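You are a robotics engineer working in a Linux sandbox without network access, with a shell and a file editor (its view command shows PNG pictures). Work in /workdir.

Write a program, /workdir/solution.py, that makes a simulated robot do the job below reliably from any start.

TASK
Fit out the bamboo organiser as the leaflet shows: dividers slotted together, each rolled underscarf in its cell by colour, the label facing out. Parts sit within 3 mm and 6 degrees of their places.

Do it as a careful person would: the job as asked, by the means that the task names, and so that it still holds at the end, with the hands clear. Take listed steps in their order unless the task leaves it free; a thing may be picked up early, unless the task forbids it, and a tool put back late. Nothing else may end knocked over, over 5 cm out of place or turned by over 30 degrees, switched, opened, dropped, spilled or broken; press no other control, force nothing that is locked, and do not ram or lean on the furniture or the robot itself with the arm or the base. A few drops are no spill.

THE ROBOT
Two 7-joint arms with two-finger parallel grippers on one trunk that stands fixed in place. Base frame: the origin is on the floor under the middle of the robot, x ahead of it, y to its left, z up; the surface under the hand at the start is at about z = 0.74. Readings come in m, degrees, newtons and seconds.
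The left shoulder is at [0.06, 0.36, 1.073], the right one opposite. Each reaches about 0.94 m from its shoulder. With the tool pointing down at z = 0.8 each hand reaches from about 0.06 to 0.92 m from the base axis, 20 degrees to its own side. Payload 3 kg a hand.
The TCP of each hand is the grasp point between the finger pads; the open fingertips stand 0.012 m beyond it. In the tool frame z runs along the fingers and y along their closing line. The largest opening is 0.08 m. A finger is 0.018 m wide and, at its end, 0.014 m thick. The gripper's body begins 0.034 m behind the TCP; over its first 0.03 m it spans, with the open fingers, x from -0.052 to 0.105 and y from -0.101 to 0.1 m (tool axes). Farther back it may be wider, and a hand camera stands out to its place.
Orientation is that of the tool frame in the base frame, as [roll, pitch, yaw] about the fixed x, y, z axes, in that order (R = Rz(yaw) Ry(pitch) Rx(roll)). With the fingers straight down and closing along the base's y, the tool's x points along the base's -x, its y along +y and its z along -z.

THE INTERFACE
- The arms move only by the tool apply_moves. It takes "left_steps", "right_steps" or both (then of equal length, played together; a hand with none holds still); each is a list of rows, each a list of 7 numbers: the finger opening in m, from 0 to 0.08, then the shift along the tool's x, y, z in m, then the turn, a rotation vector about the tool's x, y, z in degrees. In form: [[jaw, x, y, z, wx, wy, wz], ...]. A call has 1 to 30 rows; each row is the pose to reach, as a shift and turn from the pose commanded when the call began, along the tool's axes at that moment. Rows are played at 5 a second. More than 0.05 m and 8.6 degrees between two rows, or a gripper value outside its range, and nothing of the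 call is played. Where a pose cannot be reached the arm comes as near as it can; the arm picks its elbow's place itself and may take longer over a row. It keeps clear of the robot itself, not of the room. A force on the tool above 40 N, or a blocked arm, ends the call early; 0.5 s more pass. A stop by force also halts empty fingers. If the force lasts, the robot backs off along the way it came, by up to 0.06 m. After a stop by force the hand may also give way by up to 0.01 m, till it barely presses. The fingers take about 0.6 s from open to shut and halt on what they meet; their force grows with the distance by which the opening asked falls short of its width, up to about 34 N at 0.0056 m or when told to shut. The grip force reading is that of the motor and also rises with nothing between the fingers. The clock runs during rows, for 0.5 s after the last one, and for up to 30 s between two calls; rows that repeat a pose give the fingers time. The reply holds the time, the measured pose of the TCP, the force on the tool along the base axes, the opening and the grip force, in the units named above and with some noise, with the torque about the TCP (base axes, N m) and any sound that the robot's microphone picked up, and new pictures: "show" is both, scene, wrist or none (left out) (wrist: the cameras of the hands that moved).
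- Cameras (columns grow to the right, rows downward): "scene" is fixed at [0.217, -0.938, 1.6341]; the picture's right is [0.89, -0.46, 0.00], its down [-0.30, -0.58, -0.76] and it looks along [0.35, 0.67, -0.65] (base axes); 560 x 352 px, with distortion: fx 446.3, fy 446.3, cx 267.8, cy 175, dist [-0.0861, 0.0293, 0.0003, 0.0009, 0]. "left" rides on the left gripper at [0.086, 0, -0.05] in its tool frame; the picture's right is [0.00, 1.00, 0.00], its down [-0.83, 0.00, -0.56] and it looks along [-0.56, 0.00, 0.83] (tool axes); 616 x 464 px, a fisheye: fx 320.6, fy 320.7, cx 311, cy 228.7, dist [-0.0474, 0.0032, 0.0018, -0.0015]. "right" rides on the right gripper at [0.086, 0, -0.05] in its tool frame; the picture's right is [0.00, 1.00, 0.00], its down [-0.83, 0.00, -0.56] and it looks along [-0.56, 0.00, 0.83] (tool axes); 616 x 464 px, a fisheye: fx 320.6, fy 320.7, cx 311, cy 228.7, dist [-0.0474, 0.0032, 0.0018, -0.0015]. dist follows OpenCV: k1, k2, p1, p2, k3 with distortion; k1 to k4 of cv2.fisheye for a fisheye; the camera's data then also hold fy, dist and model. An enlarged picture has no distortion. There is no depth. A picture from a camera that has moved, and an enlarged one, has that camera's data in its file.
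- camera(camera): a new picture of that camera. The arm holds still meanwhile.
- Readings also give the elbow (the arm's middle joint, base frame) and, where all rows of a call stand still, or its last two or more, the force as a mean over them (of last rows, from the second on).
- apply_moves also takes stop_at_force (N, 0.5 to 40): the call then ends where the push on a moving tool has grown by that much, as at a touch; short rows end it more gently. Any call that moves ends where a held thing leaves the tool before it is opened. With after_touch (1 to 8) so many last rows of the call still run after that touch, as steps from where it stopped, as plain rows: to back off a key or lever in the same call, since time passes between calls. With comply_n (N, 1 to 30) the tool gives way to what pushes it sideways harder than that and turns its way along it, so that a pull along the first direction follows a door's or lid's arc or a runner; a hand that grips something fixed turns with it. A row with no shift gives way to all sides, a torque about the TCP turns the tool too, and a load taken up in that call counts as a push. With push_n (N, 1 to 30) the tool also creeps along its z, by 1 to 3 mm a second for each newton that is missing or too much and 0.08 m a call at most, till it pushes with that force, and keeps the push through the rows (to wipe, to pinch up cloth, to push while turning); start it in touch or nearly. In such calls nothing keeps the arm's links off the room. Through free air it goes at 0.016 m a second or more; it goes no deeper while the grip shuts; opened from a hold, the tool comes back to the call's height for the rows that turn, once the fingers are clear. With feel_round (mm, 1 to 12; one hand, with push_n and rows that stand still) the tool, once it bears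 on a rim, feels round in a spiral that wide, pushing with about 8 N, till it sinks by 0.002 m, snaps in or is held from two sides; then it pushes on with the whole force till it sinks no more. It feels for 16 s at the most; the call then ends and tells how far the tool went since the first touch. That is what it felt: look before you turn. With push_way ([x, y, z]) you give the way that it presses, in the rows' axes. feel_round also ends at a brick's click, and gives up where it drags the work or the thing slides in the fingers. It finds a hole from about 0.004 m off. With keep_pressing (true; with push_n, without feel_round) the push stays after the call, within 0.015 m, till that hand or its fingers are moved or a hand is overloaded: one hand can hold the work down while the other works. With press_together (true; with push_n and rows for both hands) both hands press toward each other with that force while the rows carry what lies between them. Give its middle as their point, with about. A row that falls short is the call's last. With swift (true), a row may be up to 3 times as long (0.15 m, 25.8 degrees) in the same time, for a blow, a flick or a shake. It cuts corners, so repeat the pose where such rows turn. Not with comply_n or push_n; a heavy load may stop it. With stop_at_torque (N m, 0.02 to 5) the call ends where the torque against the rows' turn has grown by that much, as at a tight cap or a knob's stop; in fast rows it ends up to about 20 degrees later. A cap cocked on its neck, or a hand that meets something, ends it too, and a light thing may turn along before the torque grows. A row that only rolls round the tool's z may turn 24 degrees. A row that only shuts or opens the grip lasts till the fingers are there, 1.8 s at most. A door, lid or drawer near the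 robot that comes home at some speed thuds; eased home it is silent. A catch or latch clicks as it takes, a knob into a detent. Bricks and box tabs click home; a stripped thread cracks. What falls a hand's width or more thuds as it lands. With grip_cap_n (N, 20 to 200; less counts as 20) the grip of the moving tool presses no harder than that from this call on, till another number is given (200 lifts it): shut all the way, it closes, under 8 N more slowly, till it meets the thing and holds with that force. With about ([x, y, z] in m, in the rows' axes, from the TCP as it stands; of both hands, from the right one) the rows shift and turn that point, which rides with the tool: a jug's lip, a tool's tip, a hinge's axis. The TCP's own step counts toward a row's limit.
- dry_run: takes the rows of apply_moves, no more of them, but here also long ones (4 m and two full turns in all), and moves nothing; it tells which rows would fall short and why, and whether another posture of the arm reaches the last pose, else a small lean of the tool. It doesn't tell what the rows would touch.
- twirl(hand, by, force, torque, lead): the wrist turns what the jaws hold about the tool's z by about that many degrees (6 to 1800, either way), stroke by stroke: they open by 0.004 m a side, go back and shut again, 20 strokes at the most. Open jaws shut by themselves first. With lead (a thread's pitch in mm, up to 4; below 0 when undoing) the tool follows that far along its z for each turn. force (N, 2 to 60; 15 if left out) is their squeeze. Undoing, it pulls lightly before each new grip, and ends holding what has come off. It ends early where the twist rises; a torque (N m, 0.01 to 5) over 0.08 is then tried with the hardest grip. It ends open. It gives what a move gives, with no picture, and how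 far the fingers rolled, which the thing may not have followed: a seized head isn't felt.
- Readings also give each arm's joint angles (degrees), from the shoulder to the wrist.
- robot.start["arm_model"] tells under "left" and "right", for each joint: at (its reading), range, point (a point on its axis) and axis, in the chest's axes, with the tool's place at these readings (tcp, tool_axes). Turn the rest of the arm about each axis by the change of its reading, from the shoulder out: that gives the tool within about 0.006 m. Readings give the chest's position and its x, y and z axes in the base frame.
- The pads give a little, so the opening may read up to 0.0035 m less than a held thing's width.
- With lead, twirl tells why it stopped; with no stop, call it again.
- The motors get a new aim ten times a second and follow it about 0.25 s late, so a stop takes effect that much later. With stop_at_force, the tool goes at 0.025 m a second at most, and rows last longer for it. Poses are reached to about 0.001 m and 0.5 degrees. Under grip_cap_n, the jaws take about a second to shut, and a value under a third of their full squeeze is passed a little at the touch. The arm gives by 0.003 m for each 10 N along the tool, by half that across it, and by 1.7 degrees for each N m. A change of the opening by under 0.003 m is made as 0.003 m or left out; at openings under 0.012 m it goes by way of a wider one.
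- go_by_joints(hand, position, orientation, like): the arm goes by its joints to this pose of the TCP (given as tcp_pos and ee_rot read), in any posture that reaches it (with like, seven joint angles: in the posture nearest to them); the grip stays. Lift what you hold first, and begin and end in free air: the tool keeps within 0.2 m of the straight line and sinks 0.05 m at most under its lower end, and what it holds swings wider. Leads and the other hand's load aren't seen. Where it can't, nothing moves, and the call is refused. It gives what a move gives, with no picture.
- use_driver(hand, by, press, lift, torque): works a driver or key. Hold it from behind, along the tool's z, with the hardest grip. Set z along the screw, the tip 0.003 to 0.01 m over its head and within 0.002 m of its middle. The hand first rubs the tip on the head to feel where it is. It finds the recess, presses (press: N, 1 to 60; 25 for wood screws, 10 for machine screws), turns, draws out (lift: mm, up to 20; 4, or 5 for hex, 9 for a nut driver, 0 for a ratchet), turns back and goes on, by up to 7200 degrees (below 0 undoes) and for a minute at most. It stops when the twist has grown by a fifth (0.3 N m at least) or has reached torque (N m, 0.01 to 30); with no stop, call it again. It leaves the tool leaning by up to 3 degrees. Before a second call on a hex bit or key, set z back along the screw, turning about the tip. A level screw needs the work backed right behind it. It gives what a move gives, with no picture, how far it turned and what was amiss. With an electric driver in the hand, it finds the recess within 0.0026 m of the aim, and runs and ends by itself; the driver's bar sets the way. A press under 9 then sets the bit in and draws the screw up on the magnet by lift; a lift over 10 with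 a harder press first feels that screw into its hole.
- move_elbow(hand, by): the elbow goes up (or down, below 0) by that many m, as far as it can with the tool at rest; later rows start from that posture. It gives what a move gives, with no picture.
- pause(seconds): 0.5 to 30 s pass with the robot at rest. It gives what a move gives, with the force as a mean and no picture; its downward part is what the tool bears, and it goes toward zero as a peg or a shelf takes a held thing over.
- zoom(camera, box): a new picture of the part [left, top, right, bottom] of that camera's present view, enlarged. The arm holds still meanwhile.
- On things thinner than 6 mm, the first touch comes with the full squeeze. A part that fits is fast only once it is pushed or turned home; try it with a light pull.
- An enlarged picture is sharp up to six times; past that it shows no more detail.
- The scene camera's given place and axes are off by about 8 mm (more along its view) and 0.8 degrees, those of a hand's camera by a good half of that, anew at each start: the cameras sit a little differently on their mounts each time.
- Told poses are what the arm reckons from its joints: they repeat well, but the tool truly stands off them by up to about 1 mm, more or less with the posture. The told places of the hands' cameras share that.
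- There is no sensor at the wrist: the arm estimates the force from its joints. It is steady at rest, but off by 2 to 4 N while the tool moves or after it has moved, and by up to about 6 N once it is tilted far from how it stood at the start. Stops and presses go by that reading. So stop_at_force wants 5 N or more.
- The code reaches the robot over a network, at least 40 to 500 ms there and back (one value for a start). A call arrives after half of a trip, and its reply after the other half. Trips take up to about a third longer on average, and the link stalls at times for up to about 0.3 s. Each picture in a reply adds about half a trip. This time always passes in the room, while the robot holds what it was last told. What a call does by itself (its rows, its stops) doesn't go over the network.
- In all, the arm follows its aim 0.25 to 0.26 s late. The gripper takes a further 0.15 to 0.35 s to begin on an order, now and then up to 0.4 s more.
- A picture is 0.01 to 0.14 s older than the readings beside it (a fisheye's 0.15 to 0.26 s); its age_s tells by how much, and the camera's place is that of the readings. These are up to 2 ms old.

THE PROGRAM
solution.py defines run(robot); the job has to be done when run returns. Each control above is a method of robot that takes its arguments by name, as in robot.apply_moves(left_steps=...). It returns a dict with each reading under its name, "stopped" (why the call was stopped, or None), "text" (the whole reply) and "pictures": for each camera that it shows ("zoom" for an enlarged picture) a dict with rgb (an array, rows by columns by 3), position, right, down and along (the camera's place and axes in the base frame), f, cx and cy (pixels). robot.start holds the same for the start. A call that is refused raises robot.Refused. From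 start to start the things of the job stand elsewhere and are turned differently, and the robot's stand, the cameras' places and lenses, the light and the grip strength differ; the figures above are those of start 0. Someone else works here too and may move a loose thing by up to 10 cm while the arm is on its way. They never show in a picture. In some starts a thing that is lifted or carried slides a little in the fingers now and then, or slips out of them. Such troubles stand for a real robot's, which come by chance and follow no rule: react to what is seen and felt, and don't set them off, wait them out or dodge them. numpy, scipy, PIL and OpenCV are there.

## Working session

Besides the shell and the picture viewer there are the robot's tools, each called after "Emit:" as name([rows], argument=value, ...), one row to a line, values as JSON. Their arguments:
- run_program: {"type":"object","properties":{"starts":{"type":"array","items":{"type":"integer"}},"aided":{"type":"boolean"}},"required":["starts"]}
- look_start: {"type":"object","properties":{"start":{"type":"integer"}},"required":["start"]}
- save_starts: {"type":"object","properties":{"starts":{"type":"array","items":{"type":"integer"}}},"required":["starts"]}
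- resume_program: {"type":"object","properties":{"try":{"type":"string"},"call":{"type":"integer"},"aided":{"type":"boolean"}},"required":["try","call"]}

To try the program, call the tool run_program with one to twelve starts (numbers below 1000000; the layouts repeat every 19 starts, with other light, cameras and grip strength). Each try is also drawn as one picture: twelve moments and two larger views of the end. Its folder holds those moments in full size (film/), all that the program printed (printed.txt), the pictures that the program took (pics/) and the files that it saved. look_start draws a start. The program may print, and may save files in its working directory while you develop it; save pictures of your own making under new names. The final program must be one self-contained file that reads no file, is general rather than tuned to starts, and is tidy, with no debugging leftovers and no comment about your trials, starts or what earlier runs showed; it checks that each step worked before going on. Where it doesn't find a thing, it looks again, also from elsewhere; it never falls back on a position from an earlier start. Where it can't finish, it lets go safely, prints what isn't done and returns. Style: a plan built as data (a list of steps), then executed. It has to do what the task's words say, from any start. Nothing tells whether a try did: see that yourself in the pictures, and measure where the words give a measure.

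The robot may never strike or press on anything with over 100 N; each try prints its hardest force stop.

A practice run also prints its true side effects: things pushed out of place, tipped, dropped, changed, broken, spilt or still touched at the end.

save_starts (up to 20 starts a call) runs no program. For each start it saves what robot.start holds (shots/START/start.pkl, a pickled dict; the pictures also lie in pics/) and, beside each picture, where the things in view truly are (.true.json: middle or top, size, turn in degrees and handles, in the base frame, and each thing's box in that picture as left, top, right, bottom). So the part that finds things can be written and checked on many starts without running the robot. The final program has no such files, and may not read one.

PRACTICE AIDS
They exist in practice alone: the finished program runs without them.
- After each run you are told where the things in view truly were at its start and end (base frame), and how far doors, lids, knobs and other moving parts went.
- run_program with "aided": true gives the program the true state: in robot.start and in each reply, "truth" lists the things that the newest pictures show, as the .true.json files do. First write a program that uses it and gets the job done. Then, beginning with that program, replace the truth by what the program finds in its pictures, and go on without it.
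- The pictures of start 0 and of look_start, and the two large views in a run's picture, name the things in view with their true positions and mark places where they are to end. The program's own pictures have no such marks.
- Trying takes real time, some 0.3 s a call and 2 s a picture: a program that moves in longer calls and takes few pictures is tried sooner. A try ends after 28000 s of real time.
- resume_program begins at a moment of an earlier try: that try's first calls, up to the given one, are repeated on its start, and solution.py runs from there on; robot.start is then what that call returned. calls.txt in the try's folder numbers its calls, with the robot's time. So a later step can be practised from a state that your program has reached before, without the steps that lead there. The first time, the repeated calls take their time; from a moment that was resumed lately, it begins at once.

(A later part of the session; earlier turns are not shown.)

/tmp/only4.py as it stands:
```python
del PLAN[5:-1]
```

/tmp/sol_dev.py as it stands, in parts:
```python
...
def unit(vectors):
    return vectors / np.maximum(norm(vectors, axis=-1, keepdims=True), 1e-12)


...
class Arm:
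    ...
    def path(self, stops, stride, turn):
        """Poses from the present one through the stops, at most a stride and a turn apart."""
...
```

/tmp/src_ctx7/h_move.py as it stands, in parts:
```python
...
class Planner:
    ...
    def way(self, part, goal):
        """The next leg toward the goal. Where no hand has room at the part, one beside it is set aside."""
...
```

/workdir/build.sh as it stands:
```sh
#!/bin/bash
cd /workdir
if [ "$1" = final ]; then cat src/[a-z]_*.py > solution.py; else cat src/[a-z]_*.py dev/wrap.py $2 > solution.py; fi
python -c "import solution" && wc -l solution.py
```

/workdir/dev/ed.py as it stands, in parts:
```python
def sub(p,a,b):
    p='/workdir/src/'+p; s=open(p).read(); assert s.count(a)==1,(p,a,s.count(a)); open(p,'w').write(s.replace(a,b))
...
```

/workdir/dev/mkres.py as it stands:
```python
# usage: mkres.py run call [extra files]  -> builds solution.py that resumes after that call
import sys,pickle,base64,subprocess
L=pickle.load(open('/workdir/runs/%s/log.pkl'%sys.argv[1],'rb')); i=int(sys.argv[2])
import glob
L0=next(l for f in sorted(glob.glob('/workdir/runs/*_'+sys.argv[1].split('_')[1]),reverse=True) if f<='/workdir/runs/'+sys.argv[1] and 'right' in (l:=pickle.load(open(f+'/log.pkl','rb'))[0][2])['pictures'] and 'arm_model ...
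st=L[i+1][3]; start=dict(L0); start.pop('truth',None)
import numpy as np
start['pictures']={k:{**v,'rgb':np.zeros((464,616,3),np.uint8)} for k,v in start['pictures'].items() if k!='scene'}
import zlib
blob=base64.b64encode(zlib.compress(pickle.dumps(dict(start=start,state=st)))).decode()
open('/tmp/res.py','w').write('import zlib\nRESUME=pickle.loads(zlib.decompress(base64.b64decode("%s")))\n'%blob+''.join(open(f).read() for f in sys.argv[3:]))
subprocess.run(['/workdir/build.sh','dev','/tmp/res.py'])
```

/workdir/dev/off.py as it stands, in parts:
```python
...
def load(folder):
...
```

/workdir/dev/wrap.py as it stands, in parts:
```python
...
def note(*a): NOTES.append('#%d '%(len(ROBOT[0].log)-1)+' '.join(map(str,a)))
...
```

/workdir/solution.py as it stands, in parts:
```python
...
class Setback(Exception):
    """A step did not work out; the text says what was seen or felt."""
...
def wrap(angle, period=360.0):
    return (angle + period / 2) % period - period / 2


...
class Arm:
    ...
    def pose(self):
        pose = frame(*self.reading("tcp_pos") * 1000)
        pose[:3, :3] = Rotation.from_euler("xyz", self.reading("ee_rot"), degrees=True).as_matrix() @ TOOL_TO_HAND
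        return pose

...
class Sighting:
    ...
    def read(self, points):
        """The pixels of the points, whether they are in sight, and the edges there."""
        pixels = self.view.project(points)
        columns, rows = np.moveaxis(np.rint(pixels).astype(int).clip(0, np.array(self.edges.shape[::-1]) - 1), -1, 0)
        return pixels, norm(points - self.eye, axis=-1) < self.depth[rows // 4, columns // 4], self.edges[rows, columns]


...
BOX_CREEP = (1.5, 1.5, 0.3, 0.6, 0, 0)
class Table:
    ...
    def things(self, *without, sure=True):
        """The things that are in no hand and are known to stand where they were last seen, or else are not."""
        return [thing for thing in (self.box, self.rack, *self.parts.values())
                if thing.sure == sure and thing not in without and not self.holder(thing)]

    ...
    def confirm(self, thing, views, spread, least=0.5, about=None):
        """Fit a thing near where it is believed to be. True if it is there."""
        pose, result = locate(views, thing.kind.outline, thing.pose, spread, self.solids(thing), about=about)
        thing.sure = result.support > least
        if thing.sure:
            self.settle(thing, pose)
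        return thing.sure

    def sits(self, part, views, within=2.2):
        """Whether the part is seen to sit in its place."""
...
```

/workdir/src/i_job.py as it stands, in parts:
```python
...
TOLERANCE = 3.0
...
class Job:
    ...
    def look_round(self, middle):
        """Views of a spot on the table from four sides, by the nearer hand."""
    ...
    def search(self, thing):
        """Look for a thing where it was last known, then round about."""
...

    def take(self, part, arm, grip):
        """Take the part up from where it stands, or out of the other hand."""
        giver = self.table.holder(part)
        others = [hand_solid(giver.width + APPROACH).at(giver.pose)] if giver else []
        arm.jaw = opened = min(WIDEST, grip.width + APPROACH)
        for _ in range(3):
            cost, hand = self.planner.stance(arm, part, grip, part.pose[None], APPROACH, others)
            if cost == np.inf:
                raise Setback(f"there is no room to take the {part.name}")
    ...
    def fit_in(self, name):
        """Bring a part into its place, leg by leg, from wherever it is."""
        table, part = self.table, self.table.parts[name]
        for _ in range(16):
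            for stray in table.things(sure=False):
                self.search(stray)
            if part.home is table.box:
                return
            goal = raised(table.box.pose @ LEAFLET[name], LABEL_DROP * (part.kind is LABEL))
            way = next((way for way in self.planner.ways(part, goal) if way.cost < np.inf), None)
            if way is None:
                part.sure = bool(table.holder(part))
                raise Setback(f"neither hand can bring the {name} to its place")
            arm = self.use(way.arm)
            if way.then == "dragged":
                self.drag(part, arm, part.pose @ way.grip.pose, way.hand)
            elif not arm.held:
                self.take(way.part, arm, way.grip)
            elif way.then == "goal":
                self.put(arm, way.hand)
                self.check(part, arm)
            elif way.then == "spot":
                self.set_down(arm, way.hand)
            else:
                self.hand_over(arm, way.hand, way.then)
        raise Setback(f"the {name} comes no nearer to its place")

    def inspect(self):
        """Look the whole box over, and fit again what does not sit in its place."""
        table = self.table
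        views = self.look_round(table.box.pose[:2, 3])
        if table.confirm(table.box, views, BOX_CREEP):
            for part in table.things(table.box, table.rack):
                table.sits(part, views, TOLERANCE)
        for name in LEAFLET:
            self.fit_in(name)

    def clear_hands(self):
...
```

View /tmp/m.png

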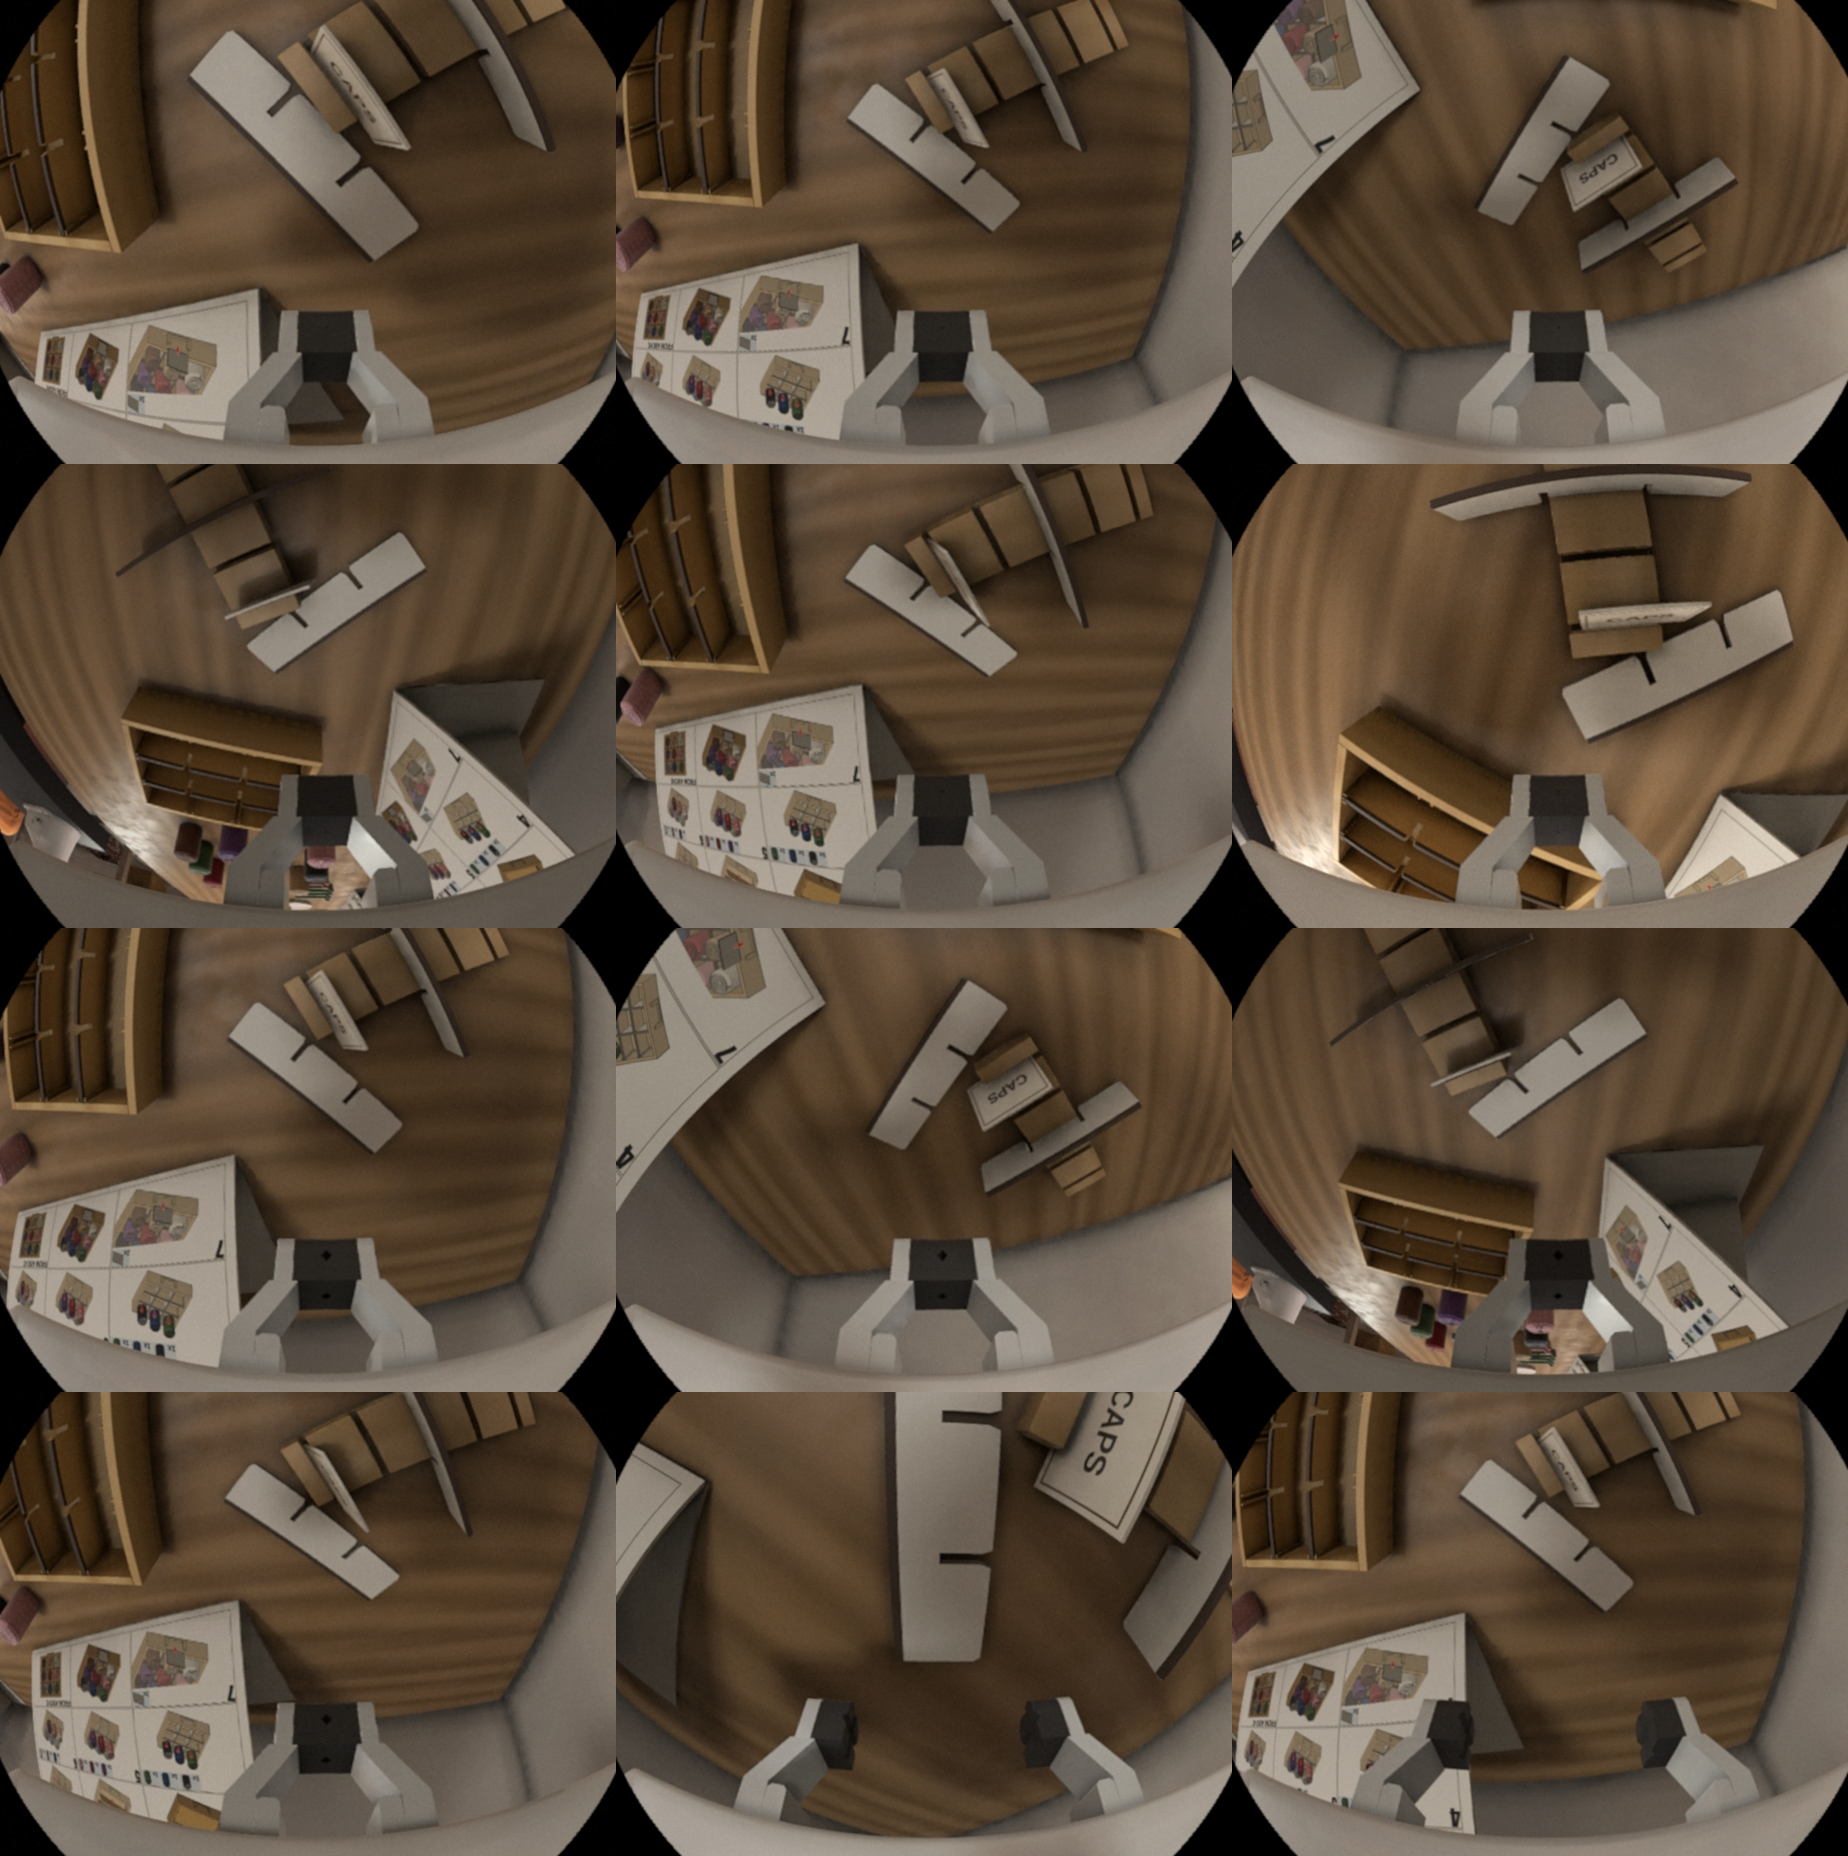

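```bash
cd /workdir/dev; python mkres.py 031_start101 160 /tmp/only4.py
```

```text
1713 solution.py
```

Emit:
resume_program(try="031_start101", call=160, aided=true)

```text
start 101: the program ran to its end; ended at 609 s after 90 calls; force stops 1, the hardest at 40 N; side effects: none; picture: runs/033_start101/film.png
truly, at the start (base frame, m): bamboo organiser middle [0.709, 0.055, 0.765], turned 150.0 degrees; long divider middle [0.698, 0.411, 0.765], turned 8.0 degrees; short divider middle [0.709, 0.336, 0.765], turned 8.0 degrees; long divider middle [0.703, 0.373, 0.765], turned 8.0 degrees; short divider middle [0.714, 0.298, 0.765], turned 8.0 degrees; label card middle [0.719, 0.261, 0.768], turned 8.0 degrees; rolled underscarf middle [0.682, -0.215, 0.774], turned 91.0 degrees; rolled underscarf middle [0.829, -0.301, 0.774], turned -105.0 degrees; rolled underscarf middle [0.502, -0.12, 0.774], turned -92.0 degrees; rolled underscarf middle [0.776, -0.124, 0.774], turned 24.0 degrees; rolled underscarf middle [0.492, -0.225, 0.774], turned -97.0 degrees; rolled underscarf middle [0.63, -0.123, 0.774], turned -74.0 degrees; rolled underscarf middle [0.582, -0.211, 0.774], turned 20.0 degrees; rolled underscarf middle [0.605, -0.297, 0.774], turned -119.0 degrees; rolled underscarf middle [0.808, -0.197, 0.774], turned -1.0 degrees; divider rack middle [0.709, 0.336, 0.748], turned -82.0 degrees
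truly, at the end (base frame, m): bamboo organiser middle [0.71, 0.053, 0.765], turned 150.0 degrees; long divider middle [0.723, 0.075, 0.768], turned 150.0 degrees; short divider middle [0.737, 0.036, 0.768], turned -120.0 degrees; long divider middle [0.695, 0.027, 0.768], turned 150.0 degrees; short divider middle [0.681, 0.067, 0.768], turned -120.0 degrees; label card middle [0.719, 0.261, 0.768], turned 8.0 degrees; rolled underscarf middle [0.682, -0.215, 0.774], turned 91.0 degrees; rolled underscarf middle [0.829, -0.301, 0.774], turned -105.0 degrees; rolled underscarf middle [0.502, -0.12, 0.774], turned -92.0 degrees; rolled underscarf middle [0.776, -0.124, 0.774], turned 24.0 degrees; rolled underscarf middle [0.492, -0.225, 0.774], turned -97.0 degrees; rolled underscarf middle [0.63, -0.123, 0.774], turned -74.0 degrees; rolled underscarf middle [0.582, -0.211, 0.774], turned 20.0 degrees; rolled underscarf middle [0.605, -0.297, 0.774], turned -119.0 degrees; rolled underscarf middle [0.808, -0.197, 0.774], turned -1.0 degrees
#90 All parts are seen to sit in their places.
#90 cpu 32 real 159
```

```bash
cd /workdir/dev; python mkres.py 031_start97 160 /tmp/only4.py
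```

```text
1713 solution.py
```

Emit:
resume_program(try="031_start97", call=160, aided=true)

```text
start 97: the program ran to its end; ended at 457 s after 46 calls; force stops 0; side effects: none; picture: runs/034_start97/film.png
truly, at the start (base frame, m): bamboo organiser middle [0.71, 0.11, 0.765], turned -41.0 degrees; long divider middle [0.724, 0.464, 0.765], turned -8.0 degrees; short divider middle [0.713, 0.388, 0.765], turned -8.0 degrees; long divider middle [0.719, 0.426, 0.765], turned -8.0 degrees; short divider middle [0.708, 0.351, 0.765], turned -8.0 degrees; label card middle [0.703, 0.313, 0.768], turned -8.0 degrees; rolled underscarf middle [0.709, -0.186, 0.774], turned 77.0 degrees; rolled underscarf middle [0.846, -0.275, 0.774], turned 139.0 degrees; rolled underscarf middle [0.509, 0.012, 0.774], turned -163.0 degrees; rolled underscarf middle [0.79, -0.085, 0.774], turned -116.0 degrees; rolled underscarf middle [0.594, -0.228, 0.774], turned 140.0 degrees; rolled underscarf middle [0.662, -0.111, 0.774], turned 64.0 degrees; rolled underscarf middle [0.468, -0.086, 0.774], turned 60.0 degrees; rolled underscarf middle [0.683, -0.284, 0.774], turned -69.0 degrees; rolled underscarf middle [0.81, -0.179, 0.774], turned 82.0 degrees; short arm middle [0.624, -0.365, 0.754], turned 0.0 degrees
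truly, at the end (base frame, m): bamboo organiser middle [0.712, 0.109, 0.765], turned -41.0 degrees; long divider middle [0.695, 0.09, 0.768], turned 139.0 degrees; short divider middle [0.69, 0.132, 0.768], turned 49.0 degrees; long divider middle [0.732, 0.132, 0.768], turned -41.0 degrees; short divider middle [0.738, 0.089, 0.768], turned 49.0 degrees; label card middle [0.703, 0.313, 0.768], turned -8.0 degrees; rolled underscarf middle [0.709, -0.186, 0.774], turned 77.0 degrees; rolled underscarf middle [0.846, -0.275, 0.774], turned 139.0 degrees; rolled underscarf middle [0.509, 0.012, 0.774], turned -163.0 degrees; rolled underscarf middle [0.79, -0.085, 0.774], turned -116.0 degrees; rolled underscarf middle [0.594, -0.228, 0.774], turned 140.0 degrees; rolled underscarf middle [0.662, -0.111, 0.774], turned 64.0 degrees; rolled underscarf middle [0.468, -0.086, 0.774], turned 60.0 degrees; rolled underscarf middle [0.683, -0.284, 0.774], turned -69.0 degrees; rolled underscarf middle [0.81, -0.179, 0.774], turned 82.0 degrees
#46 All parts are seen to sit in their places.
#46 cpu 3 real 55
```

```bash
cd /workdir/dev; grep -v "cand\|check" ../runs/033_start101/notes.txt; cat > t60.py <<'E'
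from off import *
for f in sorted(glob.glob('/workdir/runs/0[23]*')):
    if not os.path.exists(f+'/log.pkl'): continue
    L=pickle.load(open(f+'/log.pkl','rb'))
    for i,e in enumerate(L):
        if 'push_n' in e[1] and 'left_tcp_pos' in e[2]:
            s='left' if 'left_steps' in e[1] else 'right'; rows=np.array(e[1][s+'_steps']); r=e[2]; b=L[i-1][2]
            print(f[-12:],i,'way(tool)',unit(rows[-1,1:4]).round(2),'len',round(norm(rows[-1,1:4])*1000),'down(tool)',np.round(e[1].get('push_way'),2),'moved',((np.array(r[s+'_tcp_pos'])-b[s+'_tcp_pos'])*1000).round(),'w',r[s+'_width'],r['stopped'] and r['stopped'][:150])
E
python -W ignore t60.py
```

```text
#8 found second short divider [748.7 174.3 742.  -17.7  -0.  -90. ] True
#25 found second short divider [717.1 204.4 742.  -16.2  -0.  -90. ] True
#43 found second short divider [620.3 229.  742.  -16.4  -0.  -90. ] True
/022_start91 5 way(tool) [-0.35  0.83 -0.44] len 110 down(tool) [-0.5   0.23  0.83] moved [-107.   -0.   -4.] w 0.0 None
/022_start91 19 way(tool) [-0.54  0.67 -0.51] len 170 down(tool) [-0.5   0.23  0.83] moved [-163.   43.   -4.] w 0.0 None
/022_start91 33 way(tool) [ 0.35  0.93 -0.15] len 143 down(tool) [-0.26  0.25  0.93] moved [-135.   36.   -4.] w 0.0 None
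/022_start91 47 way(tool) [ 0.77  0.61 -0.16] len 161 down(tool) [0.   0.26 0.97] moved [-153.   41.   -4.] w 0.0 None
/022_start91 62 way(tool) [ 0.76  0.62 -0.17] len 107 down(tool) [-0.    0.26  0.97] moved [-101.   28.   -4.] w 0.0 None
/022_start91 77 way(tool) [-0.36  0.82 -0.44] len 170 down(tool) [-0.5   0.23  0.83] moved [-170.    1.   -3.] w 0.0 None
/024_start91 6 way(tool) [ 0.59  0.8  -0.  ] len 25 down(tool) [-0.  0.  1.] moved [-12.  21.   0.] w 0.0 None
/024_start91 11 way(tool) [0.58 0.79 0.21] len 25 down(tool) [-0.34  0.    0.94] moved [-11.  21.  -0.] w 0.0 None
/024_start91 16 way(tool) [0.54 0.78 0.31] len 25 down(tool) [-0.5  -0.    0.87] moved [-11.  21.  -0.] w 0.0 None
/024_start91 22 way(tool) [0.64 0.77 0.05] len 25 down(tool) [ 0.   -0.07  1.  ] moved [-12.  20.  -0.] w 0.0 None
/024_start91 27 way(tool) [0.63 0.73 0.27] len 25 down(tool) [-0.26 -0.13  0.96] moved [-11.  20.  -1.] w 0.0 None
/024_start91 33 way(tool) [0.67 0.75 0.  ] len 25 down(tool) [-0. -0.  1.] moved [-12.  22.   0.] w 0.0 None
/024_start91 39 way(tool) [0.67 0.72 0.19] len 25 down(tool) [-0.   -0.26  0.97] moved [-11.  22.   0.] w 0.0 None
/025_start91 6 way(tool) [-0.16  0.94 -0.29] len 95 down(tool) [-0.26  0.25  0.93] moved [-89.  25.  -0.] w 0.0 None
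/026_start94 5 way(tool) [-0.1  -0.99 -0.03] len 170 down(tool) [-0.26 -0.    0.97] moved [-146.   85.  -13.] w 0.0 None
/027_start95 6 way(tool) [ 0.82  0.45 -0.35] len 7 down(tool) [0.26 0.25 0.93] moved [ 4.  3. -0.] w 0.0 None
/027_start95 22 way(tool) [ 0.94 -0.15 -0.3 ] len 7 down(tool) [ 0.26 -0.25  0.93] moved [ 2.  3. -0.] w 0.0 None
/027_start95 37 way(tool) [ 0.94 -0.15 -0.3 ] len 20 down(tool) [ 0.26 -0.24  0.93] moved [5. 8. 1.] w 0.0096 stopped in row 8 (left hand): the force on the tool passed its limit at 40 N (the readings are from after the stop); the commanded pose is now the mea
/027_start95 52 way(tool) [ 0.23  0.94 -0.25] len 170 down(tool) [0.   0.26 0.97] moved [22. 75. -0.] w 0.0 stopped in row 19 (left hand): the force on the tool passed its limit at 40 N (the readings are from after the stop); the commanded pose is now the me
/028_start95 8 way(tool) [ 0.82  0.46 -0.34] len 70 down(tool) [0.25 0.25 0.94] moved [35. 60. -0.] w 0.0 None
031_start101 103 way(tool) [0.18 0.98 0.05] len 70 down(tool) [-0.26 -0.    0.97] moved [-65.  18.   0.] w 0.0 None
/031_start96 56 way(tool) [-0.21  0.98  0.  ] len 70 down(tool) [-0.01 -0.    1.  ] moved [69. 18. -7.] w 0.0 None
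/031_start98 57 way(tool) [-0.59  0.72 -0.35] len 70 down(tool) [-0.26  0.24  0.93] moved [-59.  35.  -0.] w 0.0 None
/031_start99 149 way(tool) [ 0.02  0.97 -0.25] len 170 down(tool) [0.   0.25 0.97] moved [119. 121.   0.] w 0.0 None
/032_start98 8 way(tool) [ 0.04  0.99 -0.12] len 50 down(tool) [-0.12  0.12  0.98] moved [15. 46. -0.] w 0.0 None
/032_start98 25 way(tool) [ 0.05  0.99 -0.11] len 50 down(tool) [-0.26  0.12  0.96] moved [12.  1.  1.] w 0.0099 stopped in row 9 (left hand): the force on the tool passed its limit at 40 N (the readings are from after the stop); the commanded pose is now the mea
033_start101 16 way(tool) [ 0.89  0.45 -0.12] len 50 down(tool) [-0.    0.26  0.97] moved [-34.  34.  -0.] w 0.0 None
033_start101 33 way(tool) [-0.02 -0.97 -0.26] len 160 down(tool) [ 0.   -0.26  0.97] moved [-121.   32.    1.] w 0.0101 stopped in row 25 (left hand): the force on the tool passed its limit at 40 N (the readings are from after the stop); the commanded pose is now the me
```

```bash
cd /workdir/dev; cat > /tmp/e.py <<'E'
from ed import *
sub('i_job.py','''    def take(self, part, arm, grip):''','''    def find_strays(self):
        for stray in self.table.things(sure=False):
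            self.search(stray)

    def take(self, part, arm, grip):''')
sub('i_job.py','''            for stray in table.things(sure=False):
                self.search(stray)
            if part.home''','''            self.find_strays()
            if part.home''')
sub('i_job.py','''        table = self.table
        views = self.look_round(table.box.pose[:2, 3])
        if table.confirm(table.box, views, BOX_CREEP):
            for part in table.things(table.box, table.rack):
                table.sits(part, views, TOLERANCE)
''','''        table = self.table
        self.find_strays()
        views = self.look_round(table.box.pose[:2, 3])
        if not (views and table.confirm(table.box, views, BOX_CREEP)):
            raise Setback("the box is not where it was")
        for part in table.things(table.box, table.rack):
            table.sits(part, views, TOLERANCE)
''')
E
PYTHONPATH=. python /tmp/e.py; cd ..; cat > build.sh <<'E'
#!/bin/bash
cd /workdir
if [ "$1" = final ]; then cat src/[a-z]_*.py | grep -v '^ *note(' > solution.py; else cat src/[a-z]_*.py dev/wrap.py $2 > solution.py; fi
python -c "import solution" && wc -l solution.py
E
./build.sh final; python -m pyflakes solution.py 2>&1 | head; python -m pycodestyle --max-line-length=125 solution.py 2>&1 | head -3; awk '{ if (length($0)>120) a++; if (length($0)>130) b++; if (length($0)>m) m=length($0)} END {print a,b,m}' solution.py; python - <<'E'
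import ast,re
s=open('/workdir/solution.py').read(); t=ast.parse(s)
names=set()
for n in ast.walk(t):
    if isinstance(n,(ast.FunctionDef,ast.ClassDef)): names.add(n.name)
    if isinstance(n,ast.Name) and isinstance(n.ctx,ast.Store): names.add(n.id)
    if isinstance(n,ast.Attribute) and isinstance(n.ctx,ast.Store): names.add(n.attr)
    if isinstance(n,ast.alias): names.add(n.asname or n.name)
    if isinstance(n,ast.arg): names.add(n.arg)
print([n for n in names if len(re.findall(r'\b'+n+r'\b',s))<2])
for f in ast.walk(t):
    if isinstance(f,ast.FunctionDef):
        st={n.id for n in ast.walk(f) if isinstance(n,ast.Name) and isinstance(n.ctx,ast.Store)}|{a.arg for a in f.args.args}
        ld={n.id for n in ast.walk(f) if isinstance(n,ast.Name) and isinstance(n.ctx,ast.Load)}
        if st-ld-{'_','self'}: print(f.name,st-ld)
E
cd dev; OMP_NUM_THREADS=1 python -W ignore sim.py 2>&1 | cut -c1-200
```

```text
1657 solution.py
python3.13: No module named pyflakes
python3.13: No module named pycodestyle
35 4 136
['run']
38 L L L L R R R R R R R10 R10 L L calls 152 gj 3 elbow -135 7
39 L L L L R R R-15 L R R R R R L calls 154 gj 3 elbow -138 7
40 L L L L L R v L R v L R R10 L R R L L calls 174 gj 0 elbow -196 11
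41 L L L L R R R10 R R R R R R L calls 151 gj 1 elbow -139 7
42 L L L L L R v L R20 L-15 R10 L L R L L calls 167 gj 2 elbow -137 9
43 L L L L L R-15 R v L R R L R R R L calls 164 gj 2 elbow -143 9
44 L L L L R R R R10 R R R-15 R10 L L calls 154 gj 1 elbow -138 7
45 L L L L L R R R R L R R L L calls 153 gj 1 elbow -209 7
46 L L L L L R v L L L10 L L L R L L calls 161 gj 0 elbow -244 9
47 L L L L L R R R R R R R20 R L calls 151 gj 0 elbow -143 7
48 L L L L L R20 R v L R10 R10 L10 R R10 R10 L calls 164 gj 2 elbow -167 10
49 L L L L R R R R R R R R10 L L calls 151 gj 1 elbow -160 7
50 L L L L L R R R R R R10 R10 L L calls 151 gj 2 elbow -151 7
51 L L L L R R R R R L R R L L calls 153 gj 3 elbow -176 7
54 L L L L L L L10 R20 L L-30 v L R R10 L L calls 162 gj 3 elbow -212 9
56 L L L L L R R R R R R R R L calls 151 gj 1 elbow -153 7
52 L L L L R20 R10 R L R R L R L L calls 154 gj 2 elbow -229 8
53 L L L L R R R R L R R-15 R L L calls 155 gj 3 elbow -170 8
55 L L L L R R R20 R R L R R L L calls 153 gj 1 elbow -149 7
```

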